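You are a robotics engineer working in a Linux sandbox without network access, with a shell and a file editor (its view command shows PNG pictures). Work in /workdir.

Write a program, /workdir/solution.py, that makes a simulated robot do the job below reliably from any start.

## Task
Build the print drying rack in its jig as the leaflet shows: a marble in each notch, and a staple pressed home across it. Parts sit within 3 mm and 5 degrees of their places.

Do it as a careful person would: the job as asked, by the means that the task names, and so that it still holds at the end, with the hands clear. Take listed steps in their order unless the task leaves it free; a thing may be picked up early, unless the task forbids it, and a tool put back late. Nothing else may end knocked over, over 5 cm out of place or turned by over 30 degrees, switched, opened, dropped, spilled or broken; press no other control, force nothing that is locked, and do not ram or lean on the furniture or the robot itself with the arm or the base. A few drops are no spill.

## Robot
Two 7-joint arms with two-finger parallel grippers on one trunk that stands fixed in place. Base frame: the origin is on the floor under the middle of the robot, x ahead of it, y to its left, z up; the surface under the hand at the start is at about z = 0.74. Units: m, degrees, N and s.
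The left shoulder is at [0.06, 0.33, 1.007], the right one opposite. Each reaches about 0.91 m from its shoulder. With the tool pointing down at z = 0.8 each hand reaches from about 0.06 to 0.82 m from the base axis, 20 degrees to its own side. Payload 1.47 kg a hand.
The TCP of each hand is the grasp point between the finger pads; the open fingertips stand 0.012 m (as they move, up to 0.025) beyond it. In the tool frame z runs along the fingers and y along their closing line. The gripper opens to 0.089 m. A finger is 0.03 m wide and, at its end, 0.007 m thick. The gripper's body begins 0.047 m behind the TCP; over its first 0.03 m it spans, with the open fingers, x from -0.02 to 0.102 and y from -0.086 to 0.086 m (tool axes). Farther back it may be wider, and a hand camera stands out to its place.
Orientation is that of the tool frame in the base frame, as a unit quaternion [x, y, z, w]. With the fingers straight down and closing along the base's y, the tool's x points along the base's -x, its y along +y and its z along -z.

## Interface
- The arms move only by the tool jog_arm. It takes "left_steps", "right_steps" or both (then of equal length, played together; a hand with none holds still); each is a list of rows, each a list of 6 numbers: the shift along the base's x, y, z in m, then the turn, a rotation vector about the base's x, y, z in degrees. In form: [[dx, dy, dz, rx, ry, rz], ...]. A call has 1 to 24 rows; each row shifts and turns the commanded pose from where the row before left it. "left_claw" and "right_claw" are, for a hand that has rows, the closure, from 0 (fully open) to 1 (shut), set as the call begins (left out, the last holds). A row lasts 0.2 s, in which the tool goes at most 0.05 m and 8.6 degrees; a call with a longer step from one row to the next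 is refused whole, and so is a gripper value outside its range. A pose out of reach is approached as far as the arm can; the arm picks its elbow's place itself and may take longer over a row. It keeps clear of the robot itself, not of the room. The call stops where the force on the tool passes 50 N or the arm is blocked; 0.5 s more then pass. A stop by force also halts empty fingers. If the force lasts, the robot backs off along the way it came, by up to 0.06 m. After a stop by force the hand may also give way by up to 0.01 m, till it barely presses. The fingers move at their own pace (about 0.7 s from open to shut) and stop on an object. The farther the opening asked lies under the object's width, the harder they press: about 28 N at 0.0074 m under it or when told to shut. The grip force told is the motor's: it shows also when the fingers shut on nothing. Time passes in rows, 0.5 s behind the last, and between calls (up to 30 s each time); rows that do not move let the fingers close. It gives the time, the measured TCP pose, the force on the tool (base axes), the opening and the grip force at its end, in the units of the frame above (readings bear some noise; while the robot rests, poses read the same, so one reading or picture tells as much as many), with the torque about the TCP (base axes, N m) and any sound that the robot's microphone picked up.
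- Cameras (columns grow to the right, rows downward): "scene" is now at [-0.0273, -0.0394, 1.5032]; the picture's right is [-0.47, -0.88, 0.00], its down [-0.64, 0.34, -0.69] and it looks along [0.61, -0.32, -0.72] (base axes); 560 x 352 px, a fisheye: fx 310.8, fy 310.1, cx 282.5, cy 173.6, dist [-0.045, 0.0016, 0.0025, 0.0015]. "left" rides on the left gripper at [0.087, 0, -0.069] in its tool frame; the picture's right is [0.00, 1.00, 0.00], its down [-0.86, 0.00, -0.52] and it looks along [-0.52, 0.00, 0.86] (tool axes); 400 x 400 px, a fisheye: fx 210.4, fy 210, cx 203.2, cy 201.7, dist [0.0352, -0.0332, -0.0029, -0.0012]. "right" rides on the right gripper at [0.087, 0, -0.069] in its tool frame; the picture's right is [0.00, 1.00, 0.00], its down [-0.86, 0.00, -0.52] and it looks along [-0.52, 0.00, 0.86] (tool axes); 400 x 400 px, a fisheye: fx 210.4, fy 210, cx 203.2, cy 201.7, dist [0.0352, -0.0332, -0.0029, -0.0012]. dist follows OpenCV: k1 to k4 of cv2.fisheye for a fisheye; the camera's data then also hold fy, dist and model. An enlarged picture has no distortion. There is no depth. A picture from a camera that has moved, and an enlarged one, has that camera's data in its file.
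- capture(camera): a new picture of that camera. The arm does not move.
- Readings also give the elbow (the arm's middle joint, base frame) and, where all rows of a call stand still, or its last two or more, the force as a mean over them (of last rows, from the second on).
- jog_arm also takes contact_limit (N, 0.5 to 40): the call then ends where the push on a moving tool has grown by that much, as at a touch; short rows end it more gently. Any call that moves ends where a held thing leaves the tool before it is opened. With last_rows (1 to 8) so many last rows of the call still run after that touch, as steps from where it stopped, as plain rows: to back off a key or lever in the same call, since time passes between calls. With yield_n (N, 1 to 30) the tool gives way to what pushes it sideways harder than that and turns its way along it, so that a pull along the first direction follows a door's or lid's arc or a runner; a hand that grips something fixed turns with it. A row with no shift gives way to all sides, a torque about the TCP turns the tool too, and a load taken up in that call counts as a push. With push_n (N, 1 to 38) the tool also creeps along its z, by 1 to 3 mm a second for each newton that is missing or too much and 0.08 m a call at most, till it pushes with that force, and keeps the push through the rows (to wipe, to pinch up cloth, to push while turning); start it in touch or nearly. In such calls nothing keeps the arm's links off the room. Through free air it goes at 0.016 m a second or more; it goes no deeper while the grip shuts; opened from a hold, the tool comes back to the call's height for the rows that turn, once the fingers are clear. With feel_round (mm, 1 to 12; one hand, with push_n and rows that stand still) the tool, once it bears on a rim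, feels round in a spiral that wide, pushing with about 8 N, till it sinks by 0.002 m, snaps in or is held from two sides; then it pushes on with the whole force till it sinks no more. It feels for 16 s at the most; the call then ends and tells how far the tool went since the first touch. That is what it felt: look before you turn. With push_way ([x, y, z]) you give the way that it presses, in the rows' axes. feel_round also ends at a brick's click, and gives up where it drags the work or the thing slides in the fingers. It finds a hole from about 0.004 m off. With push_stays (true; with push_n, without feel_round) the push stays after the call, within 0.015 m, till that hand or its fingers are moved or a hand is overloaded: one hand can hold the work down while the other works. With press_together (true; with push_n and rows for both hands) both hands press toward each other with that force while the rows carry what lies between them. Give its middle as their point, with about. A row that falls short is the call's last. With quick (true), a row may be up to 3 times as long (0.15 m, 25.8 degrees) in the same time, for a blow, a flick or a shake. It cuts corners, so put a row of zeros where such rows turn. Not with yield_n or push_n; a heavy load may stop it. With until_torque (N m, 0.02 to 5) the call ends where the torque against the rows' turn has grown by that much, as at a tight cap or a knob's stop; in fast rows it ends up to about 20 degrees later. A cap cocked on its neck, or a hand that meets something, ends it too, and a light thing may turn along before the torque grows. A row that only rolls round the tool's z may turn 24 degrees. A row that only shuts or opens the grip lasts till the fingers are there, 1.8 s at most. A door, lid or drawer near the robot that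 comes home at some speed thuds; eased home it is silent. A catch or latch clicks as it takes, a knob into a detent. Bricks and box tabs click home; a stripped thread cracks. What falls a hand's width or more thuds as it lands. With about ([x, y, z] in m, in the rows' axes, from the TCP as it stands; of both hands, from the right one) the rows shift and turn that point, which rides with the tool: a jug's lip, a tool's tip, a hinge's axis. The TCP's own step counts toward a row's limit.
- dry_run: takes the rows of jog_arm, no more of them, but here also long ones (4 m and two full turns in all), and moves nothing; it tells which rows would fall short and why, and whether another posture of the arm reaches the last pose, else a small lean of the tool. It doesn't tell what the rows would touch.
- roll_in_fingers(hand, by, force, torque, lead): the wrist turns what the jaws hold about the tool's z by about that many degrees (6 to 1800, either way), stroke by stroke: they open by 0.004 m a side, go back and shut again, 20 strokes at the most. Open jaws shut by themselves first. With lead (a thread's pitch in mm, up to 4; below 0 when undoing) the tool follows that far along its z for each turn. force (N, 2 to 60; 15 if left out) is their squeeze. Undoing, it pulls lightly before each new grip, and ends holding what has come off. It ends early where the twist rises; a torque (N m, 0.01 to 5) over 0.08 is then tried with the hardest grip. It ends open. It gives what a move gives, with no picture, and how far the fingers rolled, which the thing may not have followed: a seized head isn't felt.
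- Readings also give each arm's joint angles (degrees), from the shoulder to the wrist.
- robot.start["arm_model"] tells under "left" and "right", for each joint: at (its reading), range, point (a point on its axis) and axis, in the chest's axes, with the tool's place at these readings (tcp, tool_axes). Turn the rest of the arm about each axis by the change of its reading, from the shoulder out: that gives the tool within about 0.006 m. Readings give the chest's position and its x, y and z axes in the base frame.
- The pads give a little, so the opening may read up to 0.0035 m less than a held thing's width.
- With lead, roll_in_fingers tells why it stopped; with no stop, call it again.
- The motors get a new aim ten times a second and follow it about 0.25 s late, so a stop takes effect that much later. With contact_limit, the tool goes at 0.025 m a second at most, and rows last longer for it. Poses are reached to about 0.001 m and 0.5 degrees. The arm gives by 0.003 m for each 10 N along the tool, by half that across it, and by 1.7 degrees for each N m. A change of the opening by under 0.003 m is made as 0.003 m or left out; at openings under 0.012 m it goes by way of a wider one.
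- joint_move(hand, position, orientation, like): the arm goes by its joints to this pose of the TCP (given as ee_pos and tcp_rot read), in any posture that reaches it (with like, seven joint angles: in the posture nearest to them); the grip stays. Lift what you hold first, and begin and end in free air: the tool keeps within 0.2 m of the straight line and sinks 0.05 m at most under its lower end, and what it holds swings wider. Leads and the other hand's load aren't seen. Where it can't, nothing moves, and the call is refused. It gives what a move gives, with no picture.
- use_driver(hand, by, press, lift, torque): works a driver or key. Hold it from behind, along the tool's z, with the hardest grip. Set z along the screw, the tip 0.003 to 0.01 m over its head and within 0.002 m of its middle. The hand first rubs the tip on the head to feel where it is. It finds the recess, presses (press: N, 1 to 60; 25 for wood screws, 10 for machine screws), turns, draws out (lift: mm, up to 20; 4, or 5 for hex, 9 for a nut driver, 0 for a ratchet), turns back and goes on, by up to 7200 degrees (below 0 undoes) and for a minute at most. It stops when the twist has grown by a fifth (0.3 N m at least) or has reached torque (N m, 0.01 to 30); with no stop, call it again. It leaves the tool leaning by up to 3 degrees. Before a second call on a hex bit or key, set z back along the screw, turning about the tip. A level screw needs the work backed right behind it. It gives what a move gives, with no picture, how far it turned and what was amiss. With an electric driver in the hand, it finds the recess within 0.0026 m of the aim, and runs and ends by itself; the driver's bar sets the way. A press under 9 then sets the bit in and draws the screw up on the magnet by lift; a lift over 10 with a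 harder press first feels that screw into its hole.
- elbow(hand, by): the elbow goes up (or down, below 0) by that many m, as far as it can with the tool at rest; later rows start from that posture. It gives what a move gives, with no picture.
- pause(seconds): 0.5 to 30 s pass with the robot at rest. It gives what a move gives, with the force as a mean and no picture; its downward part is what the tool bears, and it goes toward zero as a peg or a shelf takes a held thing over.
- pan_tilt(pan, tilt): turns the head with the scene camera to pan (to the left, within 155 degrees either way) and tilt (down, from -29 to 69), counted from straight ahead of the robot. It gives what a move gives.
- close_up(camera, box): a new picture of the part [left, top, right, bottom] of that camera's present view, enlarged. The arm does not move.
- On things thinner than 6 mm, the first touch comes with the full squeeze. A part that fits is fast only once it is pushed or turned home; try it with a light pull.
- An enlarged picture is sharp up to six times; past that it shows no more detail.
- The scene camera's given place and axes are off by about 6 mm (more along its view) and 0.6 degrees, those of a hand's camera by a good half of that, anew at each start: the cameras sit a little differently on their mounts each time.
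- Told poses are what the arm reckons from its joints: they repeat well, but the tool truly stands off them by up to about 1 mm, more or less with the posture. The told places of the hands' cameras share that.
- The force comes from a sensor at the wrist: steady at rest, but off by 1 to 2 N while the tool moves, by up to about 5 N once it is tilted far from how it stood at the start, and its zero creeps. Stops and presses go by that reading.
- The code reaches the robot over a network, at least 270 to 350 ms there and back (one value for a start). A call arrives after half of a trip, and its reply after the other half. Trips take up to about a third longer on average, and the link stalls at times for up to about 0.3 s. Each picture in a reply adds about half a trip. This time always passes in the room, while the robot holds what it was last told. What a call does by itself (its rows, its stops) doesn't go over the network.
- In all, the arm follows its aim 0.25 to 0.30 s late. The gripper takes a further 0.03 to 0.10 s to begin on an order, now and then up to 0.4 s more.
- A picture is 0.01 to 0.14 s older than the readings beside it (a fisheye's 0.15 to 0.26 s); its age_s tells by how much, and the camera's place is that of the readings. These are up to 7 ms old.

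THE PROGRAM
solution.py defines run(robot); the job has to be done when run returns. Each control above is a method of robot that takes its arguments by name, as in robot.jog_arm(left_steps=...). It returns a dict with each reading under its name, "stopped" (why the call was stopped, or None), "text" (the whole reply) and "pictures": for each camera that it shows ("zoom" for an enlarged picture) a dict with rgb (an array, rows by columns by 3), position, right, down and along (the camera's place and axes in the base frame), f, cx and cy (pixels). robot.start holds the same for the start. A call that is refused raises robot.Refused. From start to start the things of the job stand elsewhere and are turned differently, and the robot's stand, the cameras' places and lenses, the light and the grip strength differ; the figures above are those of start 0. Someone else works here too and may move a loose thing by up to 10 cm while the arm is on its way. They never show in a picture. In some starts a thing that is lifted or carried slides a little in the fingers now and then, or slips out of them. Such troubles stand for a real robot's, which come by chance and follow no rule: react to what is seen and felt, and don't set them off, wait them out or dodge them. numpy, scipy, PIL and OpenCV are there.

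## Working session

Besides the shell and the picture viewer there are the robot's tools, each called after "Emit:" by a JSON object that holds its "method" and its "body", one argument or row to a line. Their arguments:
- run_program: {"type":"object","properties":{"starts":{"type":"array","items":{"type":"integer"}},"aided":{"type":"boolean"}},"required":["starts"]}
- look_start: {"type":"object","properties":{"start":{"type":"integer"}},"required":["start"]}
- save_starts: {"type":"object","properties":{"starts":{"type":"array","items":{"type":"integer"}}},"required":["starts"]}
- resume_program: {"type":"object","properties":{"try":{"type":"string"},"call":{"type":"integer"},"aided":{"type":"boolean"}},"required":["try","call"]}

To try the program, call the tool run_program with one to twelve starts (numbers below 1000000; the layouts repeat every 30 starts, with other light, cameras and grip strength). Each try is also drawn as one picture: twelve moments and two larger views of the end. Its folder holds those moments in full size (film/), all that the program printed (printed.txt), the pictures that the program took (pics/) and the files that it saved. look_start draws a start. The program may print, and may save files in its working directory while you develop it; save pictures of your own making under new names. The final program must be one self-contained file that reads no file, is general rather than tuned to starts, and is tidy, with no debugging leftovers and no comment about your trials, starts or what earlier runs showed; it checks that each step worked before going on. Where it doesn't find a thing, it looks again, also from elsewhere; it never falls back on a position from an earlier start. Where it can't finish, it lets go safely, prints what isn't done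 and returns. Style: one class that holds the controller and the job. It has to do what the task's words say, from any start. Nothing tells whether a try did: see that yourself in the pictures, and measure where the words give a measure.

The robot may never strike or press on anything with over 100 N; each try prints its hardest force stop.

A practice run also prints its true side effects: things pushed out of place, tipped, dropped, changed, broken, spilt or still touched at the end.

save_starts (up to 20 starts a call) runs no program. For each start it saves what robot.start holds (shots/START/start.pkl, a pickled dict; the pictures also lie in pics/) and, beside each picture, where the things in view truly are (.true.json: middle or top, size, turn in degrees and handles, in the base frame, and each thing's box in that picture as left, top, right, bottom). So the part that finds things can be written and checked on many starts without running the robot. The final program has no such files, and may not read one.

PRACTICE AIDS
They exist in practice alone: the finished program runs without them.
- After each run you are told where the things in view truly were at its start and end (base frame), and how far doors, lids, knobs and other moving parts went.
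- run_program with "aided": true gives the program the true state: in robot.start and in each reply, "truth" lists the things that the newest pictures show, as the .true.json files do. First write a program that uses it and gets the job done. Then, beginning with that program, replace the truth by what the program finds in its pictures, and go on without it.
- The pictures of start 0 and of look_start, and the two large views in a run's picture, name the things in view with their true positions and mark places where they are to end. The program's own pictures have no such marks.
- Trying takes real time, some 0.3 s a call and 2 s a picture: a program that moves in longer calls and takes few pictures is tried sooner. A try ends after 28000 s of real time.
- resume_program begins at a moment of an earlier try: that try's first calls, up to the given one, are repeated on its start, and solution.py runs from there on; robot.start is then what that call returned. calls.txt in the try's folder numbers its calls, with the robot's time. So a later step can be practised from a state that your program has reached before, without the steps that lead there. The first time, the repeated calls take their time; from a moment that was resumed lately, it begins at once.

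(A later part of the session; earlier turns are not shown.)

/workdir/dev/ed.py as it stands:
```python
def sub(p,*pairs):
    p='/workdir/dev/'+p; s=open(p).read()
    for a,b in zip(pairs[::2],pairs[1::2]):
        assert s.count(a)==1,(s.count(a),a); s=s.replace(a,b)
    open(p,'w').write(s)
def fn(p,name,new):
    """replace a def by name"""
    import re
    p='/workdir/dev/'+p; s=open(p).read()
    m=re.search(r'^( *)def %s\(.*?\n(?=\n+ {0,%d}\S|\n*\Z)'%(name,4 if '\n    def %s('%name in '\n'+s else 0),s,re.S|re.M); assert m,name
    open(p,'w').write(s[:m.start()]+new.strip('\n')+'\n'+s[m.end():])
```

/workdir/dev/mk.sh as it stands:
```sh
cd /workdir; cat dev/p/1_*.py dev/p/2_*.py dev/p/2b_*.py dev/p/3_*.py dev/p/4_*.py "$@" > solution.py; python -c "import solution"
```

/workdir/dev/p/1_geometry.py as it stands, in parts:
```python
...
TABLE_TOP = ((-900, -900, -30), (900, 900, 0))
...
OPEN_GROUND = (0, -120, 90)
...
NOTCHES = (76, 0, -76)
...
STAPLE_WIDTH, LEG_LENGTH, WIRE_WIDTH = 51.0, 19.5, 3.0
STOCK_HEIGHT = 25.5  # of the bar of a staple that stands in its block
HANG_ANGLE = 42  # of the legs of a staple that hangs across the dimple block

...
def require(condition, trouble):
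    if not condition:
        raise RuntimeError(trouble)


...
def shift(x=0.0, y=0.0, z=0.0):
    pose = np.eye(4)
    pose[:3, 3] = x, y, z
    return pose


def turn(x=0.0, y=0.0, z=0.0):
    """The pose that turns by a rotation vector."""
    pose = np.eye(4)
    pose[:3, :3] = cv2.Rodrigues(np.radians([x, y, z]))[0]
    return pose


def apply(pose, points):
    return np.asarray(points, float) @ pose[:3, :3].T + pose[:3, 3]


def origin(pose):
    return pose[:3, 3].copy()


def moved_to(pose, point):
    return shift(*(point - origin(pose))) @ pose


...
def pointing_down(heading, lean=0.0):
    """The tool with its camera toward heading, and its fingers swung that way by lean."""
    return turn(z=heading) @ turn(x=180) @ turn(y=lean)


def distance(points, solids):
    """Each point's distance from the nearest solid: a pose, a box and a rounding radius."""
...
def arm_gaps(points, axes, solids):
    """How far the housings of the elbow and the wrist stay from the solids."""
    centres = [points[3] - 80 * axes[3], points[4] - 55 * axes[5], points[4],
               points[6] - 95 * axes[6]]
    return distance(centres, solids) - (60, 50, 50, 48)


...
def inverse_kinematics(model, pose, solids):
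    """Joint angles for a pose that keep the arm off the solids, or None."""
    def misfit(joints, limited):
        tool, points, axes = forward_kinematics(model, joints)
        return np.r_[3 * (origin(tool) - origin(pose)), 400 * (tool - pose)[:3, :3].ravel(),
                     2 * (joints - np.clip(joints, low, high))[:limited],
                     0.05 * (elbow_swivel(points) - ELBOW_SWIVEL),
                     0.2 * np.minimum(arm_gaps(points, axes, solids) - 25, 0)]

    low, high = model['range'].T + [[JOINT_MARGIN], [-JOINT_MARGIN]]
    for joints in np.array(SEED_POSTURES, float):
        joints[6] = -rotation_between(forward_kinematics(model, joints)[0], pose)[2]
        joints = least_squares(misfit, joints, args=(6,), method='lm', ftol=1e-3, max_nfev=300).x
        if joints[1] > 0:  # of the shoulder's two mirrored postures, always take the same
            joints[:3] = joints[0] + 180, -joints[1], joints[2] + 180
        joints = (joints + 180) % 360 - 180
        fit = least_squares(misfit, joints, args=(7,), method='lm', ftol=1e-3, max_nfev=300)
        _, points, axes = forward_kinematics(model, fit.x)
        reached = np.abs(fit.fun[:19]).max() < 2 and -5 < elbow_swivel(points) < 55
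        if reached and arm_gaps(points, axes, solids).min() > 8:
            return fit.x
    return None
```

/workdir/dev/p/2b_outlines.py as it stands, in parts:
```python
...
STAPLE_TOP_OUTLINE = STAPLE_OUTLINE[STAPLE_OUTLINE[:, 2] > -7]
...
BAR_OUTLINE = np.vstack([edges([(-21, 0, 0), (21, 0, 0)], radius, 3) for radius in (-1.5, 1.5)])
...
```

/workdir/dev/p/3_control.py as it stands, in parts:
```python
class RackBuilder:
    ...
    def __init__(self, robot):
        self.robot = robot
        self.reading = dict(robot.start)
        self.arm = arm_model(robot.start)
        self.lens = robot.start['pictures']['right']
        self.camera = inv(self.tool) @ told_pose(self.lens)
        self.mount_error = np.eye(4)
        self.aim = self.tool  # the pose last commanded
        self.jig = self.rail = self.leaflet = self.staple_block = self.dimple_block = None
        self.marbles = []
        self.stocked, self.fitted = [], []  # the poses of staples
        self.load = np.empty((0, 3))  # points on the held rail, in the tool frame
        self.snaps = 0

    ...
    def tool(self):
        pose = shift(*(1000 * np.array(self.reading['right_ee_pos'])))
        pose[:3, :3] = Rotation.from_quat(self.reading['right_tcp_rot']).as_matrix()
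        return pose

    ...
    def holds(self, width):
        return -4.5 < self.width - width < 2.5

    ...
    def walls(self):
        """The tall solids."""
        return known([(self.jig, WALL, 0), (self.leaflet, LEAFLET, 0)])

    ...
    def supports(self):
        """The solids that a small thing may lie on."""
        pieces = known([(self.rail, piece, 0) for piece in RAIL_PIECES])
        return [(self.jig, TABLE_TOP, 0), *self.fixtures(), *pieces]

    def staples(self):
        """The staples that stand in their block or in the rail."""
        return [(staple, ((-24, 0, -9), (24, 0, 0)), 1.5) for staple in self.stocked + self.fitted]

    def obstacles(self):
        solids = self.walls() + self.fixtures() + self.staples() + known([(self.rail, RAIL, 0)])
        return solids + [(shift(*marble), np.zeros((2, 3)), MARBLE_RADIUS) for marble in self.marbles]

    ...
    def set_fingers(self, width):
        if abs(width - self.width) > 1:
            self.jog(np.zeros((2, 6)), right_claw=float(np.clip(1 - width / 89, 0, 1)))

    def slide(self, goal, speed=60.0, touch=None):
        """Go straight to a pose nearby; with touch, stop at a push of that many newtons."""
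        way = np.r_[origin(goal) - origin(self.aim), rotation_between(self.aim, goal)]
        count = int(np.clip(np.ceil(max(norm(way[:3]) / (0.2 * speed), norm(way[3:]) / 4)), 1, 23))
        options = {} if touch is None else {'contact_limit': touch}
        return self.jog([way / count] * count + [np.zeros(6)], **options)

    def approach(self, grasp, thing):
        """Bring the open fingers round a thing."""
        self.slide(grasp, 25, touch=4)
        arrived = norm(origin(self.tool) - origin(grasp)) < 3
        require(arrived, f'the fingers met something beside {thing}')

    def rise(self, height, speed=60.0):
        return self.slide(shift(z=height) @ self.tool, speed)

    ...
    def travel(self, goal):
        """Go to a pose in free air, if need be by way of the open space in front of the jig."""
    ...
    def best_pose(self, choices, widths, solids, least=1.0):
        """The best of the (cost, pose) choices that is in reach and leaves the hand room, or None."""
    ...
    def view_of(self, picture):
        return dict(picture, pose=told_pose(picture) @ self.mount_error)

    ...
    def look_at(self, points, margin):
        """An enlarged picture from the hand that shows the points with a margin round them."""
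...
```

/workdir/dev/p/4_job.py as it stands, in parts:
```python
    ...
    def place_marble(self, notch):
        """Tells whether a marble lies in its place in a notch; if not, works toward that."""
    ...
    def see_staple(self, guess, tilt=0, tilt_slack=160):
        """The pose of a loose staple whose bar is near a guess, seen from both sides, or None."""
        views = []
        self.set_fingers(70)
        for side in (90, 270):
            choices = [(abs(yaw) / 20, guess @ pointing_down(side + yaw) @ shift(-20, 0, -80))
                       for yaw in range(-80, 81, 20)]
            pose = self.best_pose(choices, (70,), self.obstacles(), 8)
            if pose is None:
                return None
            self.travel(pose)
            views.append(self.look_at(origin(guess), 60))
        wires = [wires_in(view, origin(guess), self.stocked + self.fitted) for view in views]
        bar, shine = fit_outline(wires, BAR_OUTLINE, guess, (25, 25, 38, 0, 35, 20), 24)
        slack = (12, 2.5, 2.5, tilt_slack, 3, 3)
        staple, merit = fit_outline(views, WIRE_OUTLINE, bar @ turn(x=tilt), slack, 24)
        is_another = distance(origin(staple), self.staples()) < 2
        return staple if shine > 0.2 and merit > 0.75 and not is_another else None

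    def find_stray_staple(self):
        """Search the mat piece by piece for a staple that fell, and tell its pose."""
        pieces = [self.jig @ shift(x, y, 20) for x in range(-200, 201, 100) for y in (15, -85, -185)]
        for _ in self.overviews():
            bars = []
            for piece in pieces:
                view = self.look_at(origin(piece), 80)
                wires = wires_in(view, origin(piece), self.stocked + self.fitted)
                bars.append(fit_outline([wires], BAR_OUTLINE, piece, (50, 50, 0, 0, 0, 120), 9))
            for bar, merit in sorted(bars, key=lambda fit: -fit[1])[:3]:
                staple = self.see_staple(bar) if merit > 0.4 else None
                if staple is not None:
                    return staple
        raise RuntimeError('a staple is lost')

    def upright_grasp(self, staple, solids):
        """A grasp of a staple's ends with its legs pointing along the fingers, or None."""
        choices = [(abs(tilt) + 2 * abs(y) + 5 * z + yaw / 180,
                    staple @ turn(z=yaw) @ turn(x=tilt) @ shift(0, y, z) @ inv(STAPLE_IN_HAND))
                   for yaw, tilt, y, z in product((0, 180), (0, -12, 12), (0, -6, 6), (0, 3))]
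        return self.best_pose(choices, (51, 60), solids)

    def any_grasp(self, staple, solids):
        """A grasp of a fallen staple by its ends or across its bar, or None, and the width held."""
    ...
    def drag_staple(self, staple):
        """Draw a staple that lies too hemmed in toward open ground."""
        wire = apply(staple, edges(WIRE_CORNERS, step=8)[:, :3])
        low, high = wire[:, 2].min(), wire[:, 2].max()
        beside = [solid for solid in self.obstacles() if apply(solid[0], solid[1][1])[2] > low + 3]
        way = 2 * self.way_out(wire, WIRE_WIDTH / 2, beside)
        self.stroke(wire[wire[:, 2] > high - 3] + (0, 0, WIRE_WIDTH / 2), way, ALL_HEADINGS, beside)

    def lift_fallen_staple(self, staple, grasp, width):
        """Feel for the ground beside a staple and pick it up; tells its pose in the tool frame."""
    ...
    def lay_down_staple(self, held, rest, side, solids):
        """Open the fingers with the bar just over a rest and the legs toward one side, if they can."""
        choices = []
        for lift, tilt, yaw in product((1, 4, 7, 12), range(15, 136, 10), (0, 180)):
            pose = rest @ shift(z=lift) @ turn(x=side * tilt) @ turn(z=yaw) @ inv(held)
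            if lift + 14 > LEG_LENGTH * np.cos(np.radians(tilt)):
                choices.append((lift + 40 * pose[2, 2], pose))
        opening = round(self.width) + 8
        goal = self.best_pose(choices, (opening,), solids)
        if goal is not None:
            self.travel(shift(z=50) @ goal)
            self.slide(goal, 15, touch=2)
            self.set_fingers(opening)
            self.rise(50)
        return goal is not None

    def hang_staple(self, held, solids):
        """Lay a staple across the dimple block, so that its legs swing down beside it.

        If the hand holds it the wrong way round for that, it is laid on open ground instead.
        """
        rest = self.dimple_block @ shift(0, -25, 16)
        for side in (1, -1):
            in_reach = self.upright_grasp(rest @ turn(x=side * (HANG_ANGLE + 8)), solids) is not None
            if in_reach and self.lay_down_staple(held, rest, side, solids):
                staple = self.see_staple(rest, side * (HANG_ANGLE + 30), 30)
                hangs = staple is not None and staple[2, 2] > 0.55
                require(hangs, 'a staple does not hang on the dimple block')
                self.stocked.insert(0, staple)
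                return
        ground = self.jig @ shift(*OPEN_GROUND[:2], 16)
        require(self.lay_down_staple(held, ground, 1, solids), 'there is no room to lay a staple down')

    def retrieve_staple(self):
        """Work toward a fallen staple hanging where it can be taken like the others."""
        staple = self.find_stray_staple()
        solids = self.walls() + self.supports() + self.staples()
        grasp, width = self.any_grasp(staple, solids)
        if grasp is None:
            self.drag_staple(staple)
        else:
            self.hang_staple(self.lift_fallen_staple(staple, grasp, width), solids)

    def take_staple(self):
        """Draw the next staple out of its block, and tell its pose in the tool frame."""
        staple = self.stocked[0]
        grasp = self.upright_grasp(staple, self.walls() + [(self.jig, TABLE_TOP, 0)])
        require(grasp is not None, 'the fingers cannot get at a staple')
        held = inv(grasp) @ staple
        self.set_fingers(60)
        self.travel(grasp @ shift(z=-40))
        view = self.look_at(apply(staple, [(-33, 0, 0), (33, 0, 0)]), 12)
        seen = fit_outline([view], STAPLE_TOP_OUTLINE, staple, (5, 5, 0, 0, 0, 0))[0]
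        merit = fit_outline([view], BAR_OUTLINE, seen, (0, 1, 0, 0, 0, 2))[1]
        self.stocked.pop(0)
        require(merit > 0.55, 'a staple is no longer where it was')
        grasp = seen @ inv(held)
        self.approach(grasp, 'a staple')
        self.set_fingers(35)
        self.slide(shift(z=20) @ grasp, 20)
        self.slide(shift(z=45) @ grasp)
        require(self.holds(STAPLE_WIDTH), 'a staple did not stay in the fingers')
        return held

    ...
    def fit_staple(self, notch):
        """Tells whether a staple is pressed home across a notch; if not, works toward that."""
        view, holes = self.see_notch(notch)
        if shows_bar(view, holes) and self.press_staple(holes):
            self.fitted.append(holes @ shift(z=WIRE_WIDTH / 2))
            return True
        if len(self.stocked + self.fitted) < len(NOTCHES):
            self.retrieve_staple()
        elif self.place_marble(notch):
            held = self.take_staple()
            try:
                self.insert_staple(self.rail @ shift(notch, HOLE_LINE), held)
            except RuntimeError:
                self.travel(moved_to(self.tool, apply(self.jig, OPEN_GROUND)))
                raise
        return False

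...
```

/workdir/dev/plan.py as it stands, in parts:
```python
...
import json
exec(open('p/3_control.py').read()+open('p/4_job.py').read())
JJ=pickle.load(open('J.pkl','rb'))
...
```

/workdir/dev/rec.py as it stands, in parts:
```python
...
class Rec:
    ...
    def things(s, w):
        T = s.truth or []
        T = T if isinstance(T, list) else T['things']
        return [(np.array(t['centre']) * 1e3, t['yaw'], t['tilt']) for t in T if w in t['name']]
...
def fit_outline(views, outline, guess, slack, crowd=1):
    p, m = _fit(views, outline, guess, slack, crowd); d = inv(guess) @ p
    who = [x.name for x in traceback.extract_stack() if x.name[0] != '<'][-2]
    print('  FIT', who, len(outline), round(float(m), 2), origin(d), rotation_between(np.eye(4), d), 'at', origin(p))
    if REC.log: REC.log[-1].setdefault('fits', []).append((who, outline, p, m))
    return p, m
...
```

```bash
cd /workdir/dev; python - <<'E'
from ed import *
sub('p/1_geometry.py',"""        if reached and arm_gaps(points, axes, solids).min() > 8:
""","""        cramped = fit.x[3] > 160 and fit.x[4] > 90
        if reached and not cramped and arm_gaps(points, axes, solids).min() > 8:
""","HANG_ANGLE = 42  # of the legs","HANG_ANGLE = 48  # at most, of the legs")
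sub('p/3_control.py',"""        self.stocked, self.fitted = [], []  # the poses of staples
""","""        self.stocked, self.fitted = [], []  # the poses of staples
        self.laid_down = []  # where a loose staple was left
""")
sub('p/4_job.py','''        """Search the mat piece by piece for a staple that fell, and tell its pose."""
''','''        """The pose of a loose staple: where it was left, or else anywhere on the mat."""
        staple = self.see_staple(self.laid_down.pop()) if self.laid_down else None
        if staple is not None:
            return staple
''','''            self.set_fingers(opening)
            self.rise(50)
''','''            self.set_fingers(opening)
            self.laid_down = [rest]
            self.rise(50)
''')
fn('p/4_job.py','hang_staple','''
    def hang_staple(self, held, solids):
        """Lay a staple across the dimple block, so that its legs swing down beside it.

        If the hand holds it the wrong way round for that, it is laid on open ground instead.
        """
        rest = self.dimple_block @ shift(0, -25, 16)
        for side in (-1, 1):
            in_reach = self.upright_grasp(rest @ turn(x=side * HANG_ANGLE), solids) is not None
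            if in_reach and self.lay_down_staple(held, rest, side, solids):
                return
        ground = self.jig @ shift(*OPEN_GROUND[:2], 16)
        require(self.lay_down_staple(held, ground, 1, solids), 'there is no room to lay a staple down')
''')
fn('p/4_job.py','retrieve_staple','''
    def right_staple(self, staple, solids):
        """Work toward a fallen staple hanging with its legs down."""
        grasp, width = self.any_grasp(staple, solids)
        if grasp is None:
            self.drag_staple(staple)
        else:
            self.hang_staple(self.lift_fallen_staple(staple, grasp, width), solids)
''')
fn('p/4_job.py','take_staple','''
    def take_staple(self, staple, grasp):
        """Lift a staple whose legs point down, and tell its pose in the tool frame."""
        held = inv(grasp) @ staple
        self.set_fingers(60)
        self.travel(grasp @ shift(z=-40))
        view = self.look_at(apply(staple, [(-33, 0, 0), (33, 0, 0)]), 12)
        seen = fit_outline([view], STAPLE_TOP_OUTLINE, staple, (5, 5, 0, 0, 0, 0))[0]
        merit = fit_outline([view], BAR_OUTLINE, seen, (0, 1, 0, 0, 0, 2))[1]
        require(merit > 0.55, 'a staple is no longer where it was')
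        grasp = seen @ inv(held)
        self.approach(grasp, 'a staple')
        self.set_fingers(35)
        self.slide(shift(z=20) @ grasp, 20)
        self.slide(shift(z=45) @ grasp)
        require(self.holds(STAPLE_WIDTH), 'a staple did not stay in the fingers')
        return held

    def fetch_staple(self):
        """Take a loose staple, or else the next from the block; tells its pose in the tool frame.

        Tells None if the staple had to be righted first.
        """
        if len(self.stocked + self.fitted) < len(NOTCHES):
            staple, solids = self.find_stray_staple(), self.walls() + self.supports() + self.staples()
        else:
            staple, solids = self.stocked.pop(0), self.walls()
        grasp = self.upright_grasp(staple, solids) if staple[2, 2] > 0.55 else None
        if grasp is not None:
            return self.take_staple(staple, grasp)
        self.right_staple(staple, solids)
        return None
''')
sub('p/4_job.py','''        if len(self.stocked + self.fitted) < len(NOTCHES):
            self.retrieve_staple()
        elif self.place_marble(notch):
            held = self.take_staple()
            try:
''','''        held = self.fetch_staple() if self.place_marble(notch) else None
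        if held is not None:
            try:
''',"staple, solids = self.stocked.pop(0), self.walls()\n","staple, solids = self.stocked.pop(0), self.walls() + [(self.jig, TABLE_TOP, 0)]\n",
"return staple if shine > 0.2 and","return staple if shine > 0.45 and")
E
sed -n '/def place_marble/,/def see_rail/p' p/4_job.py
cat > e13.py <<'E'


SAMPLES=[]; USE_TRUTH=True; ROUNDS=5
class Aided(RackBuilder):
    rounds=0
    def see_staple(s,guess,*a):
        n=len(s.robot.log); st=super().see_staple(guess,*a); L=s.robot.log[n:]
        if len(L)<2: return st
        T=s.robot.things('staple'); bar=L[-1]['fits'][0][2]
        x=min(T,key=lambda t:norm(t[0]-origin(bar))) if T else None
        views=[s.view_of(e['pic']) for e in L]; true=None
        if x is not None and norm(x[0]-origin(bar))<14:
            true=min((bar@turn(x=t) for t in range(-178,180,2)),key=lambda p:norm(apply(p,(0,0,-8.6))-x[0])+abs(np.degrees(np.arccos(p[2,2]))-x[2])/3)
            if USE_TRUTH:
                for az in (45,225,135):
                    pose=s.best_pose([(abs(y)/20,guess@pointing_down(az+y)@shift(-20,0,-80)) for y in (0,-10,10)],(70,),s.obstacles(),8)
                    if pose is not None: s.travel(pose); views.append(s.look_at(origin(guess),60))
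        SAMPLES.append(dict(views=views,guess=guess,bar=bar,true=true,x=x,est=st,known=s.stocked+s.fitted,solids=s.supports()))
        pickle.dump(SAMPLES,open('S.pkl','wb'))
        print('SEEN',None if true is None else (apply(inv(s.jig),x[0]).round(),x[2]),'err',None if st is None else 'FALSE' if true is None else (np.degrees(np.arccos(min(1,st[:3,2]@true[:3,2]))).round(),norm(apply(st,(0,0,-8.6))-x[0]).round(1)))
        return true if USE_TRUTH and true is not None and distance(origin(true),s.staples())>2 else st
    def fit_staple(s,notch):
        s.robot.log[:]=s.robot.log[-1:]
        if s.rounds==0: s.rounds=1; s.stocked.pop(0)
        return super().fit_staple(notch)
    def insert_staple(s,holes,held):
        if s.rounds>=ROUNDS or s.rounds>2*len(s.fitted)+1: return super().insert_staple(holes,held)
        s.rounds+=1; rng=np.random.default_rng(int(abs(s.tool[0,3])*1000)); k=rng.integers(5)
        if k==0: s.hang_staple(held,s.walls()+s.supports()+s.staples()); print('DROP hang'); return
        p=apply(s.staple_block,(0,-45+45*len(s.fitted),58))+rng.uniform(-6,6,3) if k<3 else apply(s.jig,(rng.uniform(-190,60),rng.uniform(-70,5),85))
        s.travel(moved_to(s.jig,p)@pointing_down(270+rng.uniform(-15,15),rng.uniform(-12,12))@turn(x=rng.uniform(-6,6))); s.set_fingers(62); s.rise(30); s.set_fingers(35); print('DROP',k)
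ATTEMPTS,SETBACKS=24,7
E
bash mk.sh dev/e13.py dev/rec.py
cat > dl.sh <<'E'
for d in /workdir/runs/$1_start${2:-*}; do echo -n "== ${d##*start} "; grep -h "^DROP\|^SEEN\|SETBACK\|REFUSED\|stroke>slide.*STOP\|snap\|Error" $d/log.txt | sed 's/array//g; s/np.float64//g; s/  */ /g; s/.*stroke>slide.*/stroke/; s/.*heard.*snap.*/snap/; s/REFUSED.*/REFUSED/; s/[()]//g; s/SEEN //; s/SETBACK /!/; s/\.,/,/g; s/\. / /g; s/\.\]/]/g' | cut -c1-100 | tr '\n' ';' ; echo; done
E
```

```text
    def place_marble(self, notch):
        """Tells whether a marble lies in its place in a notch; if not, works toward that."""
        view, holes = self.see_notch(notch)
        place, way = apply(holes, MARBLE_PLACE), way_to_place(view, holes)
        if way is not None:
            if norm(way) > 1.8:
                self.roll_marble(place - way, unit(way) * min(9, norm(way)), (270, 90))
            return norm(way) <= 1.8
        self.survey()
        loose = [marble for marble in self.marbles if distance(marble, [(self.rail, RAIL, 0)]) > 0]
        require(loose, 'no loose marble was found')
        on_the_rail = [marble for marble in loose if marble[2] > self.rail[2, 3]]
        if self.take_marble(self.freest(on_the_rail or loose)):
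            self.release_marble(place + (0, 0, 18), 0)
        return False

    # ------------------------------------------------------------ the rail

    def see_rail(self, guess, slack):
```

Emit:
{"method": "run_program", "body": {
  "starts": [284,281,295,278,272,280],
  "aided": true
}}

```text
start 284: the program ran to its end; ended at 936 s after 441 calls; force stops 0; side effects: none; picture: runs/038_start284/film.png
truly, at the start (base frame, m): notched rail middle [0.544, -0.213, 0.753], turned -93.0 degrees; blue marble middle [0.664, -0.462, 0.75], turned -145.0 degrees; blue marble middle [0.746, -0.315, 0.75], turned 152.0 degrees; blue marble middle [0.571, -0.454, 0.75], turned 120.0 degrees; wire staple middle [0.55, -0.005, 0.757], turned -90.0 degrees; wire staple middle [0.595, -0.005, 0.757], turned -90.0 degrees; wire staple middle [0.64, -0.005, 0.757], turned -90.0 degrees; white sample box right front ear middle [0.528, 0.187, 0.741], turned to -0.0 degrees (shut 90.0, open 0.0); blue bundle middle [0.615, 0.105, 0.748], turned 0.0 degrees; white sample box right side middle [0.615, 0.187, 0.741], turned to 0.0 degrees (shut 90.0, open 0.0); white sample box right back ear middle [0.703, 0.187, 0.741], turned to 0.0 degrees (shut 90.0, open 0.0); white sample box wall top middle [0.497, 0.34, 0.741], turned to -0.0 degrees (shut 90.0, open 0.0); white sample box front wall middle [0.527, 0.34, 0.741], turned to -0.0 degrees (shut 90.0, open 0.0); white sample box inner wall middle [0.468, 0.34, 0.741], turned to -0.0 degrees (shut 90.0, open 0.0); white sample box middle [0.615, 0.34, 0.741], turned -90.0 degrees; white sample box right lid wing middle [0.789, 0.199, 0.741], turned to 0.0 degrees (shut 90.0, open 0.0)
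truly, at the end (base frame, m): notched rail middle [0.635, -0.205, 0.762], turned -90.0 degrees; blue marble middle [0.634, -0.278, 0.763], turned 33.0 degrees; blue marble middle [0.633, -0.127, 0.763], turned -118.0 degrees; blue marble middle [0.633, -0.202, 0.763], turned -59.0 degrees; wire staple middle [0.632, -0.281, 0.768], turned -90.0 degrees; wire staple middle [0.632, -0.205, 0.768], turned 90.0 degrees; wire staple middle [0.632, -0.129, 0.768], turned 90.0 degrees; drying rack leaflet middle [0.853, -0.126, 0.873], turned -88.0 degrees; white sample box inner wall middle [0.468, 0.34, 0.741], turned to -0.0 degrees (shut 90.0, open 0.0); blue bundle middle [0.615, 0.105, 0.748], turned 0.0 degrees; white sample box wall top middle [0.497, 0.34, 0.741], turned to -0.0 degrees (shut 90.0, open 0.0); white sample box front wall middle [0.527, 0.34, 0.741], turned to -0.0 degrees (shut 90.0, open 0.0); white sample box right front ear middle [0.528, 0.187, 0.741], turned to -0.0 degrees (shut 90.0, open 0.0); white sample box middle [0.615, 0.34, 0.741], turned -90.0 degrees; white sample box right side middle [0.615, 0.187, 0.741], turned to 0.0 degrees (shut 90.0, open 0.0); white sample box left front ear middle [0.528, 0.493, 0.741], turned to -0.0 degrees (shut 90.0, open 0.0)
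truly, parts that move: white sample box right front ear turns from 90 (shut) to 0 (open) degrees: -0 at the start, -0 to -0 on the way, -0 at the end; white sample box right side turns from 90 (shut) to 0 (open) degrees: 0 at the start, 0 to 0 on the way, 0 at the end; white sample box right back ear turns from 90 (shut) to 0 (open) degrees: 0 at the start, 0 to 0 on the way, 0 at the end; white sample box wall top turns from 90 (shut) to 0 (open) degrees: -0 at the start, -0 to -0 on the way, -0 at the end; white sample box front wall turns from 90 (shut) to 0 (open) degrees: -0 at the start, -0 to -0 on the way, -0 at the end; white sample box inner wall turns from 90 (shut) to 0 (open) degrees: -0 at the start, -0 to -0 on the way, -0 at the end; white sample box right lid wing turns from 90 (shut) to 0 (open) degrees: 0 at the start, 0 to 0 on the way, 0 at the end; white sample box left front ear turns from 90 (shut) to 0 (open) degrees: -0 at the start, -0 to -0 on the way, -0 at the end
441;935.6

start 281: the program ran to its end; ended at 2653 s after 1466 calls; force stops 0; side effects: none; picture: runs/038_start281/film.png
truly, at the start (base frame, m): notched rail middle [0.39, -0.239, 0.753], turned -70.0 degrees; blue marble middle [0.52, -0.314, 0.759], turned 41.0 degrees; blue marble middle [0.527, -0.099, 0.759], turned -51.0 degrees; blue marble middle [0.61, -0.214, 0.75], turned -46.0 degrees; wire staple middle [0.45, -0.005, 0.757], turned -90.0 degrees; wire staple middle [0.495, -0.005, 0.757], turned -90.0 degrees; wire staple middle [0.54, -0.005, 0.757], turned -90.0 degrees; blue bundle middle [0.515, 0.105, 0.748], turned 0.0 degrees; white sample box right side middle [0.515, 0.187, 0.741], turned to 0.0 degrees (shut 90.0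, open 0.0); white sample box right front ear middle [0.428, 0.187, 0.741], turned to -0.0 degrees (shut 90.0, open 0.0); white sample box right back ear middle [0.603, 0.187, 0.741], turned to 0.0 degrees (shut 90.0, open 0.0); white sample box right lid wing middle [0.689, 0.199, 0.741], turned to 0.0 degrees (shut 90.0, open 0.0); white sample box middle [0.515, 0.34, 0.741], turned -90.0 degrees; white sample box front wall middle [0.427, 0.34, 0.741], turned to -0.0 degrees (shut 90.0, open 0.0); white sample box back wall middle [0.603, 0.34, 0.741], turned to -0.0 degrees (shut 90.0, open 0.0); white sample box wall top middle [0.397, 0.34, 0.741], turned to -0.0 degrees (shut 90.0, open 0.0)
truly, at the end (base frame, m): notched rail middle [0.535, -0.205, 0.762], turned -90.0 degrees; blue marble middle [0.533, -0.203, 0.763], turned 76.0 degrees; blue marble middle [0.533, -0.279, 0.763], turned -74.0 degrees; blue marble middle [0.533, -0.126, 0.763], turned 44.0 degrees; wire staple middle [0.532, -0.281, 0.768], turned 90.0 degrees; wire staple middle [0.532, -0.205, 0.768], turned 90.0 degrees; wire staple middle [0.541, -0.195, 0.786], turned -90.0 degrees; drying rack leaflet middle [0.779, -0.123, 0.873], turned -92.0 degrees; white sample box inner wall middle [0.368, 0.34, 0.741], turned to -0.0 degrees (shut 90.0, open 0.0); white sample box wall top middle [0.397, 0.34, 0.741], turned to -0.0 degrees (shut 90.0, open 0.0); white sample box front wall middle [0.427, 0.34, 0.741], turned to -0.0 degrees (shut 90.0, open 0.0); white sample box right front ear middle [0.428, 0.187, 0.741], turned to -0.0 degrees (shut 90.0, open 0.0); blue bundle middle [0.515, 0.105, 0.748], turned 0.0 degrees; white sample box middle [0.515, 0.34, 0.741], turned -90.0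 degrees; white sample box right side middle [0.515, 0.187, 0.741], turned to 0.0 degrees (shut 90.0, open 0.0); white sample box left front ear middle [0.428, 0.493, 0.741], turned to -0.0 degrees (shut 90.0, open 0.0)
truly, parts that move: white sample box right side turns from 90 (shut) to 0 (open) degrees: 0 at the start, 0 to 0 on the way, 0 at the end; white sample box right front ear turns from 90 (shut) to 0 (open) degrees: -0 at the start, -0 to -0 on the way, -0 at the end; white sample box right back ear turns from 90 (shut) to 0 (open) degrees: 0 at the start, 0 to 0 on the way, 0 at the end; white sample box right lid wing turns from 90 (shut) to 0 (open) degrees: 0 at the start, 0 to 0 on the way, 0 at the end; white sample box front wall turns from 90 (shut) to 0 (open) degrees: -0 at the start, -0 to -0 on the way, -0 at the end; white sample box back wall turns from 90 (shut) to 0 (open) degrees: -0 at the start, -0 to -0 on the way, -0 at the end; white sample box wall top turns from 90 (shut) to 0 (open) degrees: -0 at the start, -0 to -0 on the way, -0 at the end; white sample box inner wall turns from 90 (shut) to 0 (open) degrees: -0 at the start, -0 to -0 on the way, -0 at the end
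1466;2652.4;a fallen staple did not stay in the fingers;the fingers cannot get at a part;the fingers cannot get at a part;the fingers cannot get at a part;the fingers cannot get at a part; as the fingers cannot get at a part. Not done: the left staple, the last check.

start 295: the program ran to its end; ended at 1147 s after 581 calls; force stops 0; side effects: none; picture: runs/038_start295/film.png
truly, at the start (base frame, m): notched rail middle [0.385, -0.319, 0.753], turned 90.0 degrees; blue marble middle [0.609, -0.312, 0.75], turned -150.0 degrees; blue marble middle [0.623, -0.467, 0.75], turned -80.0 degrees; blue marble middle [0.61, -0.396, 0.75], turned 156.0 degrees; wire staple middle [0.45, -0.105, 0.757], turned -90.0 degrees; wire staple middle [0.495, -0.105, 0.757], turned -90.0 degrees; wire staple middle [0.54, -0.105, 0.757], turned -90.0 degrees; blue bundle middle [0.515, 0.005, 0.748], turned 0.0 degrees; white sample box right front ear middle [0.428, 0.087, 0.741], turned to -0.0 degrees (shut 90.0, open 0.0); white sample box right side middle [0.515, 0.087, 0.741], turned to 0.0 degrees (shut 90.0, open 0.0); white sample box right back ear middle [0.603, 0.087, 0.741], turned to 0.0 degrees (shut 90.0, open 0.0); white sample box right lid wing middle [0.69, 0.099, 0.741], turned to 0.0 degrees (shut 90.0, open 0.0); white sample box front wall middle [0.427, 0.24, 0.741], turned to -0.0 degrees (shut 90.0, open 0.0); white sample box wall top middle [0.397, 0.24, 0.741], turned to -0.0 degrees (shut 90.0, open 0.0); white sample box middle [0.515, 0.24, 0.741], turned -90.0 degrees; white sample box inner wall middle [0.368, 0.24, 0.741], turned to -0.0 degrees (shut 90.0, open 0.0)
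truly, at the end (base frame, m): notched rail middle [0.535, -0.306, 0.762], turned -90.0 degrees; blue marble middle [0.533, -0.227, 0.763], turned -60.0 degrees; blue marble middle [0.533, -0.379, 0.763], turned -80.0 degrees; blue marble middle [0.534, -0.303, 0.763], turned -114.0 degrees; wire staple middle [0.507, -0.154, 0.742], turned -167.0 degrees; wire staple middle [0.495, -0.105, 0.757], turned -90.0 degrees; wire staple middle [0.54, -0.105, 0.757], turned -90.0 degrees; blue bundle middle [0.515, 0.005, 0.748], turned 0.0 degrees; white sample box right side middle [0.515, 0.087, 0.741], turned to 0.0 degrees (shut 90.0, open 0.0); white sample box right front ear middle [0.428, 0.087, 0.741], turned to -0.0 degrees (shut 90.0, open 0.0); white sample box right back ear middle [0.603, 0.087, 0.741], turned to 0.0 degrees (shut 90.0, open 0.0); white sample box inner wall middle [0.368, 0.24, 0.741], turned to -0.0 degrees (shut 90.0, open 0.0); white sample box wall top middle [0.397, 0.24, 0.741], turned to -0.0 degrees (shut 90.0, open 0.0); white sample box front wall middle [0.427, 0.24, 0.741], turned to -0.0 degrees (shut 90.0, open 0.0); drying rack leaflet middle [0.799, -0.31, 0.873], turned -78.0 degrees; white sample box left front ear middle [0.428, 0.393, 0.741], turned to -0.0 degrees (shut 90.0, open 0.0)
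truly, parts that move: white sample box right front ear turns from 90 (shut) to 0 (open) degrees: -0 at the start, -0 to -0 on the way, -0 at the end; white sample box right side turns from 90 (shut) to 0 (open) degrees: 0 at the start, 0 to 0 on the way, 0 at the end; white sample box right back ear turns from 90 (shut) to 0 (open) degrees: 0 at the start, 0 to 0 on the way, 0 at the end; white sample box right lid wing turns from 90 (shut) to 0 (open) degrees: 0 at the start, 0 to 0 on the way, 0 at the end; white sample box front wall turns from 90 (shut) to 0 (open) degrees: -0 at the start, -0 to -0 on the way, -0 at the end; white sample box wall top turns from 90 (shut) to 0 (open) degrees: -0 at the start, -0 to -0 on the way, -0 at the end; white sample box inner wall turns from 90 (shut) to 0 (open) degrees: -0 at the start, -0 to -0 on the way, -0 at the end; white sample box left front ear turns from 90 (shut) to 0 (open) degrees: -0 at the start, -0 to -0 on the way, -0 at the end
581;1146.9;the fingers felt nothing;the fingers felt nothing;the fingers cannot get at a part;the fingers felt nothing;the fingers felt nothing;the fingers cannot get at a part;the fingers felt nothing; as the fingers felt nothing. Not done: the right staple, the middle staple, the left staple, the last check.

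start 278: the program ran to its end; ended at 994 s after 477 calls; force stops 0; side effects: none; picture: runs/038_start278/film.png
truly, at the start (base frame, m): notched rail middle [0.516, -0.27, 0.753], turned -91.0 degrees; blue marble middle [0.573, -0.227, 0.75], turned -168.0 degrees; blue marble middle [0.556, -0.498, 0.75], turned -135.0 degrees; blue marble middle [0.445, -0.298, 0.75], turned -134.0 degrees; wire staple middle [0.55, -0.055, 0.757], turned -90.0 degrees; wire staple middle [0.595, -0.055, 0.757], turned -90.0 degrees; wire staple middle [0.64, -0.055, 0.757], turned -90.0 degrees; white sample box right front ear middle [0.528, 0.137, 0.741], turned to -0.0 degrees (shut 90.0, open 0.0); blue bundle middle [0.615, 0.055, 0.748], turned 0.0 degrees; white sample box right side middle [0.615, 0.137, 0.741], turned to 0.0 degrees (shut 90.0, open 0.0); white sample box inner wall middle [0.468, 0.29, 0.741], turned to -0.0 degrees (shut 90.0, open 0.0); white sample box wall top middle [0.497, 0.29, 0.741], turned to -0.0 degrees (shut 90.0, open 0.0); white sample box right back ear middle [0.703, 0.137, 0.741], turned to 0.0 degrees (shut 90.0, open 0.0); white sample box front wall middle [0.527, 0.29, 0.741], turned to -0.0 degrees (shut 90.0, open 0.0); white sample box middle [0.615, 0.29, 0.741], turned -90.0 degrees; white sample box right lid wing middle [0.79, 0.149, 0.741], turned to 0.0 degrees (shut 90.0, open 0.0)
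truly, at the end (base frame, m): notched rail middle [0.636, -0.255, 0.762], turned -90.0 degrees; blue marble middle [0.633, -0.177, 0.763], turned -78.0 degrees; blue marble middle [0.633, -0.253, 0.763], turned 44.0 degrees; blue marble middle [0.632, -0.328, 0.763], turned -134.0 degrees; wire staple middle [0.633, -0.331, 0.768], turned -90.0 degrees; wire staple middle [0.633, -0.255, 0.768], turned -90.0 degrees; wire staple middle [0.633, -0.179, 0.768], turned -90.0 degrees; drying rack leaflet middle [0.871, -0.306, 0.873], turned -86.0 degrees; white sample box inner wall middle [0.468, 0.29, 0.741], turned to -0.0 degrees (shut 90.0, open 0.0); white sample box wall top middle [0.497, 0.29, 0.741], turned to -0.0 degrees (shut 90.0, open 0.0); blue bundle middle [0.615, 0.055, 0.748], turned 0.0 degrees; white sample box front wall middle [0.527, 0.29, 0.741], turned to -0.0 degrees (shut 90.0, open 0.0); white sample box right front ear middle [0.528, 0.137, 0.741], turned to -0.0 degrees (shut 90.0, open 0.0); white sample box left front ear middle [0.528, 0.443, 0.741], turned to -0.0 degrees (shut 90.0, open 0.0); white sample box middle [0.615, 0.29, 0.741], turned -90.0 degrees; white sample box right side middle [0.615, 0.137, 0.741], turned to 0.0 degrees (shut 90.0, open 0.0)
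truly, parts that move: white sample box right front ear turns from 90 (shut) to 0 (open) degrees: -0 at the start, -0 to -0 on the way, -0 at the end; white sample box right side turns from 90 (shut) to 0 (open) degrees: 0 at the start, 0 to 0 on the way, 0 at the end; white sample box inner wall turns from 90 (shut) to 0 (open) degrees: -0 at the start, -0 to -0 on the way, -0 at the end; white sample box wall top turns from 90 (shut) to 0 (open) degrees: -0 at the start, -0 to -0 on the way, -0 at the end; white sample box right back ear turns from 90 (shut) to 0 (open) degrees: 0 at the start, 0 to 0 on the way, 0 at the end; white sample box front wall turns from 90 (shut) to 0 (open) degrees: -0 at the start, -0 to -0 on the way, -0 at the end; white sample box right lid wing turns from 90 (shut) to 0 (open) degrees: 0 at the start, 0 to 0 on the way, 0 at the end; white sample box left front ear turns from 90 (shut) to 0 (open) degrees: -0 at the start, -0 to -0 on the way, -0 at the end
477;994.2;the rail is no longer where it was

start 272: the program ran to its end; ended at 1028 s after 465 calls; force stops 0; side effects: none; picture: runs/038_start272/film.png
truly, at the start (base frame, m): notched rail middle [0.506, -0.19, 0.753], turned -94.0 degrees; blue marble middle [0.624, -0.202, 0.75], turned 178.0 degrees; blue marble middle [0.607, -0.472, 0.75], turned 112.0 degrees; wire staple middle [0.6, -0.005, 0.757], turned -90.0 degrees; wire staple middle [0.645, -0.005, 0.757], turned -90.0 degrees; wire staple middle [0.69, -0.005, 0.757], turned -90.0 degrees; white sample box left front ear middle [0.578, 0.493, 0.741], turned to -0.0 degrees (shut 90.0, open 0.0); orange bundle middle [0.665, 0.575, 0.748], turned 0.0 degrees; green bundle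 middle [0.665, 0.65, 0.748], turned 0.0 degrees; white sample box left side middle [0.665, 0.493, 0.741], turned to 0.0 degrees (shut 90.0, open 0.0); scrap tray middle [0.54, 0.86, 0.752], turned -90.0 degrees; white sample box inner wall middle [0.518, 0.34, 0.741], turned to -0.0 degrees (shut 90.0, open 0.0); white sample box wall top middle [0.547, 0.34, 0.741], turned to -0.0 degrees (shut 90.0, open 0.0); white sample box front wall middle [0.577, 0.34, 0.741], turned to -0.0 degrees (shut 90.0, open 0.0); white sample box left back ear middle [0.753, 0.493, 0.741], turned to 0.0 degrees (shut 90.0, open 0.0); clamp bar middle [0.72, 0.815, 0.744], turned 0.0 degrees
truly, at the end (base frame, m): notched rail middle [0.685, -0.204, 0.762], turned -90.0 degrees; blue marble middle [0.684, -0.278, 0.763], turned 128.0 degrees; blue marble middle [0.683, -0.125, 0.763], turned -92.0 degrees; blue marble middle [0.684, -0.201, 0.763], turned -66.0 degrees; wire staple middle [0.682, -0.28, 0.768], turned -90.0 degrees; wire staple middle [0.682, -0.204, 0.768], turned 90.0 degrees; wire staple middle [0.682, -0.128, 0.768], turned -89.0 degrees; drying rack leaflet middle [0.888, -0.16, 0.873], turned -99.0 degrees; blue bundle middle [0.665, 0.105, 0.748], turned 0.0 degrees; white sample box inner wall middle [0.518, 0.34, 0.741], turned to -0.0 degrees (shut 90.0, open 0.0); white sample box wall top middle [0.547, 0.34, 0.741], turned to -0.0 degrees (shut 90.0, open 0.0); white sample box front wall middle [0.577, 0.34, 0.741], turned to -0.0 degrees (shut 90.0, open 0.0); white sample box right front ear middle [0.578, 0.187, 0.741], turned to -0.0 degrees (shut 90.0, open 0.0); white sample box right side middle [0.665, 0.187, 0.741], turned to 0.0 degrees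 (shut 90.0, open 0.0); white sample box right back ear middle [0.753, 0.187, 0.741], turned to 0.0 degrees (shut 90.0, open 0.0); white sample box middle [0.665, 0.34, 0.741], turned -90.0 degrees
truly, parts that move: white sample box left front ear turns from 90 (shut) to 0 (open) degrees: -0 at the start, -0 to -0 on the way, -0 at the end; white sample box left side turns from 90 (shut) to 0 (open) degrees: 0 at the start, 0 to 0 on the way, 0 at the end; white sample box inner wall turns from 90 (shut) to 0 (open) degrees: -0 at the start, -0 to -0 on the way, -0 at the end; white sample box wall top turns from 90 (shut) to 0 (open) degrees: -0 at the start, -0 to -0 on the way, -0 at the end; white sample box front wall turns from 90 (shut) to 0 (open) degrees: -0 at the start, -0 to -0 on the way, -0 at the end; white sample box left back ear turns from 90 (shut) to 0 (open) degrees: 0 at the start, 0 to 0 on the way, 0 at the end; white sample box right front ear turns from 90 (shut) to 0 (open) degrees: -0 at the start, -0 to -0 on the way, -0 at the end; white sample box right side turns from 90 (shut) to 0 (open) degrees: 0 at the start, 0 to 0 on the way, 0 at the end
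465;1027.5;a staple did not stay in the fingers

start 280: the program ran to its end; ended at 1117 s after 553 calls; force stops 1, the hardest at 50 N; side effects: none; picture: runs/038_start280/film.png
truly, at the start (base frame, m): notched rail middle [0.318, -0.202, 0.753], turned -77.0 degrees; blue marble middle [0.431, -0.393, 0.764], turned 149.0 degrees; blue marble middle [0.51, -0.161, 0.75], turned 89.0 degrees; blue marble middle [0.508, -0.424, 0.75], turned -156.0 degrees; wire staple middle [0.35, -0.005, 0.757], turned -90.0 degrees; wire staple middle [0.395, -0.005, 0.757], turned -90.0 degrees; wire staple middle [0.44, -0.005, 0.757], turned -90.0 degrees; blue bundle middle [0.415, 0.105, 0.748], turned 0.0 degrees; drying rack leaflet middle [0.667, -0.215, 0.873], turned -83.0 degrees; white sample box right back ear middle [0.503, 0.187, 0.741], turned to 0.0 degrees (shut 90.0, open 0.0); white sample box right side middle [0.415, 0.187, 0.741], turned to 0.0 degrees (shut 90.0, open 0.0); white sample box right lid wing middle [0.589, 0.199, 0.741], turned to 0.0 degrees (shut 90.0, open 0.0); white sample box right front ear middle [0.328, 0.187, 0.741], turned to -0.0 degrees (shut 90.0, open 0.0); white sample box back wall middle [0.503, 0.34, 0.741], turned to -0.0 degrees (shut 90.0, open 0.0); white sample box middle [0.415, 0.34, 0.741], turned -90.0 degrees; white sample box lid middle [0.586, 0.34, 0.741], turned to -0.0 degrees (shut 90.0, open 0.0)
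truly, at the end (base frame, m): notched rail middle [0.435, -0.205, 0.762], turned -90.0 degrees; blue marble middle [0.433, -0.278, 0.763], turned -151.0 degrees; blue marble middle [0.433, -0.126, 0.763], turned 179.0 degrees; blue marble middle [0.433, -0.202, 0.763], turned 24.0 degrees; wire staple middle [0.432, -0.281, 0.768], turned -90.0 degrees; wire staple middle [0.432, -0.205, 0.768], turned -90.0 degrees; wire staple middle [0.432, -0.129, 0.768], turned -90.0 degrees; drying rack leaflet middle [0.667, -0.215, 0.873], turned -83.0 degrees; white sample box middle [0.415, 0.34, 0.741], turned -90.0 degrees; white sample box front wall middle [0.327, 0.34, 0.741], turned to -0.0 degrees (shut 90.0, open 0.0); white sample box right side middle [0.415, 0.187, 0.741], turned to 0.0 degrees (shut 90.0, open 0.0); white sample box right front ear middle [0.328, 0.187, 0.741], turned to -0.0 degrees (shut 90.0, open 0.0); white sample box wall top middle [0.297, 0.34, 0.741], turned to -0.0 degrees (shut 90.0, open 0.0); white sample box inner wall middle [0.268, 0.34, 0.741], turned to -0.0 degrees (shut 90.0, open 0.0); blue bundle middle [0.415, 0.105, 0.748], turned 0.0 degrees; white sample box back wall middle [0.503, 0.34, 0.741], turned to -0.0 degrees (shut 90.0, open 0.0)
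truly, parts that move: white sample box right back ear turns from 90 (shut) to 0 (open) degrees: 0 at the start, 0 to 0 on the way, 0 at the end; white sample box right side turns from 90 (shut) to 0 (open) degrees: 0 at the start, 0 to 0 on the way, 0 at the end; white sample box right lid wing turns from 90 (shut) to 0 (open) degrees: 0 at the start, 0 to 0 on the way, 0 at the end; white sample box right front ear turns from 90 (shut) to 0 (open) degrees: -0 at the start, -0 to -0 on the way, -0 at the end; white sample box back wall turns from 90 (shut) to 0 (open) degrees: -0 at the start, -0 to -0 on the way, -0 at the end; white sample box lid turns from 90 (shut) to 0 (open) degrees: -0 at the start, -0 to -0 on the way, -0 at the end; white sample box front wall turns from 90 (shut) to 0 (open) degrees: -0 at the start, -0 to -0 on the way, -0 at the end; white sample box wall top turns from 90 (shut) to 0 (open) degrees: -0 at the start, -0 to -0 on the way, -0 at the end
551;1116.9;the arm was stopped on its way
```

```bash
cd /workdir; cp dev/solution_033.py solution.py; cd dev; bash dl.sh 038 | cut -c1-900; ls -la ../runs/038*/S.pkl | awk '{print $9,$5}'; grep -n -B6 -A3 "stopped on its way" ../runs/038_start280/log.txt | sed 's/fit_staple>//g' | cut -c1-260
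```

```text
== 272 [-200, -84, 16], 0 err 25.0, 5.4;!a staple did not stay in the fingers;[-200, -84, 16], 1 err 23.0, 4.5;DROP hang;[189, -62, 8], 40 err 18.0, 3.8;snap;DROP 4;[ -7, -59, 1], 90 err 5.0, 0.8;[189, -60, 8], 40 err 17.0, 2.6;DROP hang;[188, -63, 8], 40 err 18.0, 3.3;snap;DROP 3;[-91, -82, 1], 90 err 3.0, 1.4;[188, -60, 8], 40 err 17.0, 2.6;snap;
== 278 !the rail is no longer where it was;[-199, -86, 16], 0 err 25.0, 5.7;DROP 4;[ 1, -72, 1], 90 err 6.0, 2.9;[189, -61, 8], 40 err 16.0, 1.6;snap;DROP 2;[-193, -48, 18], 90 err 8.0, 1.1;[191, -60, 8], 40 err 16.0, 2.0;DROP 1;[-192, -35, 18], 90 err 7.0, 1.1;[191, -60, 8], 40 err 15.0, 1.4;snap;DROP hang;[191, -65, 8], 40 err 18.0, 2.2;snap;
== 280 [-200, -85, 16], 0 err 26.0, 4.8;DROP 1;[-203, -84, 18], 90 err 11.0, 1.0;!the arm was stopped on its way;[-86, -68, 5], 90 err 2.0, 2.4;None err None;[-81, -71, 1], 90 err 17.0, 1.6;[188, -72, 8], 40 err 15.0, 2.6;snap;DROP 4;[ 53, -62, 1], 90 err 5.0, 0.9;[188, -72, 8], 40 err 15.0, 2.7;DROP hang;[190, -68, 8], 40 err 16.0, 3.2;snap;DROP hang;[189, -67, 8], 40 err 16.0, 2.9;REFUSED;REFUSED;snap;
== 281 stroke;stroke;[-200, -84, 16], 0 err 25.0, 4.4;DROP 3;[-78, -66, 1], 90 err 1.0, 1.4;[189, -70, 8], 40 err 17.0, 2.3;snap;DROP 2;[-201, -51, 18], 90 err 2.0, 2.4;[190, -70, 8], 40 err 17.0, 2.4;DROP 1;[-194, -28, 18], 90 err 14.0, 3.3;!a fallen staple did not stay in the fingers;[-205, -26, 18], 90 err 6.0, 1.1;[189, -71, 8], 40 err 17.0, 2.9;snap;DROP 4;None err None;None err None;None err None;None err None;None err None;None err None;None err None;None err None;None err FALSE;!the fingers cannot get at a part;None err None;None err None;None err None;None err FALSE;!the fingers cannot get at a part;None err None;None err None;None err None;None err None;None err None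;None err None;None err None;None err None;None err None;None err None;None err None;None err None;None err None;None err None;None err None;None err FALSE;!the fingers cannot get at a part;None err None;None err No
== 284 [-200, -83, 16], 0 err 25.0, 3.3;DROP 2;[-199, -84, 24], 9 err 20.0, 3.9;snap;DROP 2;[-195, -48, 18], 90 err 2.0, 2.4;[189, -70, 8], 40 err 16.0, 2.1;DROP hang;[190, -66, 8], 40 err 17.0, 1.8;snap;DROP 1;[-197, -2, 18], 90 err 3.0, 1.8;[189, -71, 8], 40 err 16.0, 2.1;snap;
== 295 [-200, -84, 16], 0 err 23.0, 4.4;DROP 3;[-150, -29, 1], 90 err 11.0, 1.9;!the fingers felt nothing;[-150, -29, 1], 90 err 6.0, 1.1;stroke;[-151, -28, 1], 90 err None;!the fingers felt nothing;None err None;[-151, -28, 1], 90 err 3.0, 1.6;stroke;[-151, -28, 1], 90 err None;None err None;None err None;[-151, -28, 1], 90 err 3.0, 2.0;stroke;[-151, -27, 1], 90 err 15.0, 2.0;!the fingers cannot get at a part;[-151, -27, 1], 90 err 4.0, 0.9;!the fingers felt nothing;None err None;[-151, -27, 1], 90 err None;!the fingers felt nothing;None err None;[-151, -27, 1], 90 err 2.0, 0.4;!the fingers cannot get at a part;[-151, -27, 1], 90 err None;!the fingers felt nothing;
../runs/038_start272/S.pkl 19238005
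../runs/038_start278/S.pkl 19238005
../runs/038_start280/S.pkl 22605177
../runs/038_start281/S.pkl 77959925
../runs/038_start284/S.pkl 16833477
../runs/038_start295/S.pkl 33668391
387-#190 t341.5 fetch_staple>right_staple>lift_fallen_staple>approach>slide [351.1  -0.5 784.4] F [0.1 0.1 0.2] w 56.9 0.0 
388-#191 t344.0 fetch_staple>right_staple>lift_fallen_staple>slide [351.   -0.4 778.6] F [-0.1 -0.1 -0.1] w 56.9 0.0 STOP stopped in row 8 (right hand): the force on the tool changed by as much as was asked; the commanded pose now l
389-#192 t345.3 fetch_staple>right_staple>lift_fallen_staple>slide [351.   -0.1 778.5] F [-0.8 -0.2  2.3] w 56.9 0.1 
390-#193 t347.0 fetch_staple>right_staple>lift_fallen_staple>set_fingers [351.5   1.2 780. ] F [-1.1 -0.1  7.2] w 51.1 27.8 
391-#194 t350.8 fetch_staple>right_staple>lift_fallen_staple>slide [350.8   0.  842.5] F [ 0.1  0.3 -0.6] w 51.1 27.6 
392-#195 t353.1 fetch_staple>right_staple>hang_staple>lay_down_staple>travel>swing [ 406.9 -146.7  831.4] F [ 0.6 -3.1 -1.6] w 37.6 0.1 STOP stopped (right hand): the held thing left the tool; the commanded pose is now the measured one
393:SETBACK the arm was stopped on its way
394-#196 t358.0 see_notch>travel>swing [ 431.2 -198.9  833. ] F [ 0.   0.2 -0.2] w 37.6 0.0 
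395-#197 pic1 see_notch>look_at
396-  FIT see_notch 73 1.57 [-0.4  0.2 -0. ] [-0. -0. -0.] at [ 432.4 -281.1  774.5]
```

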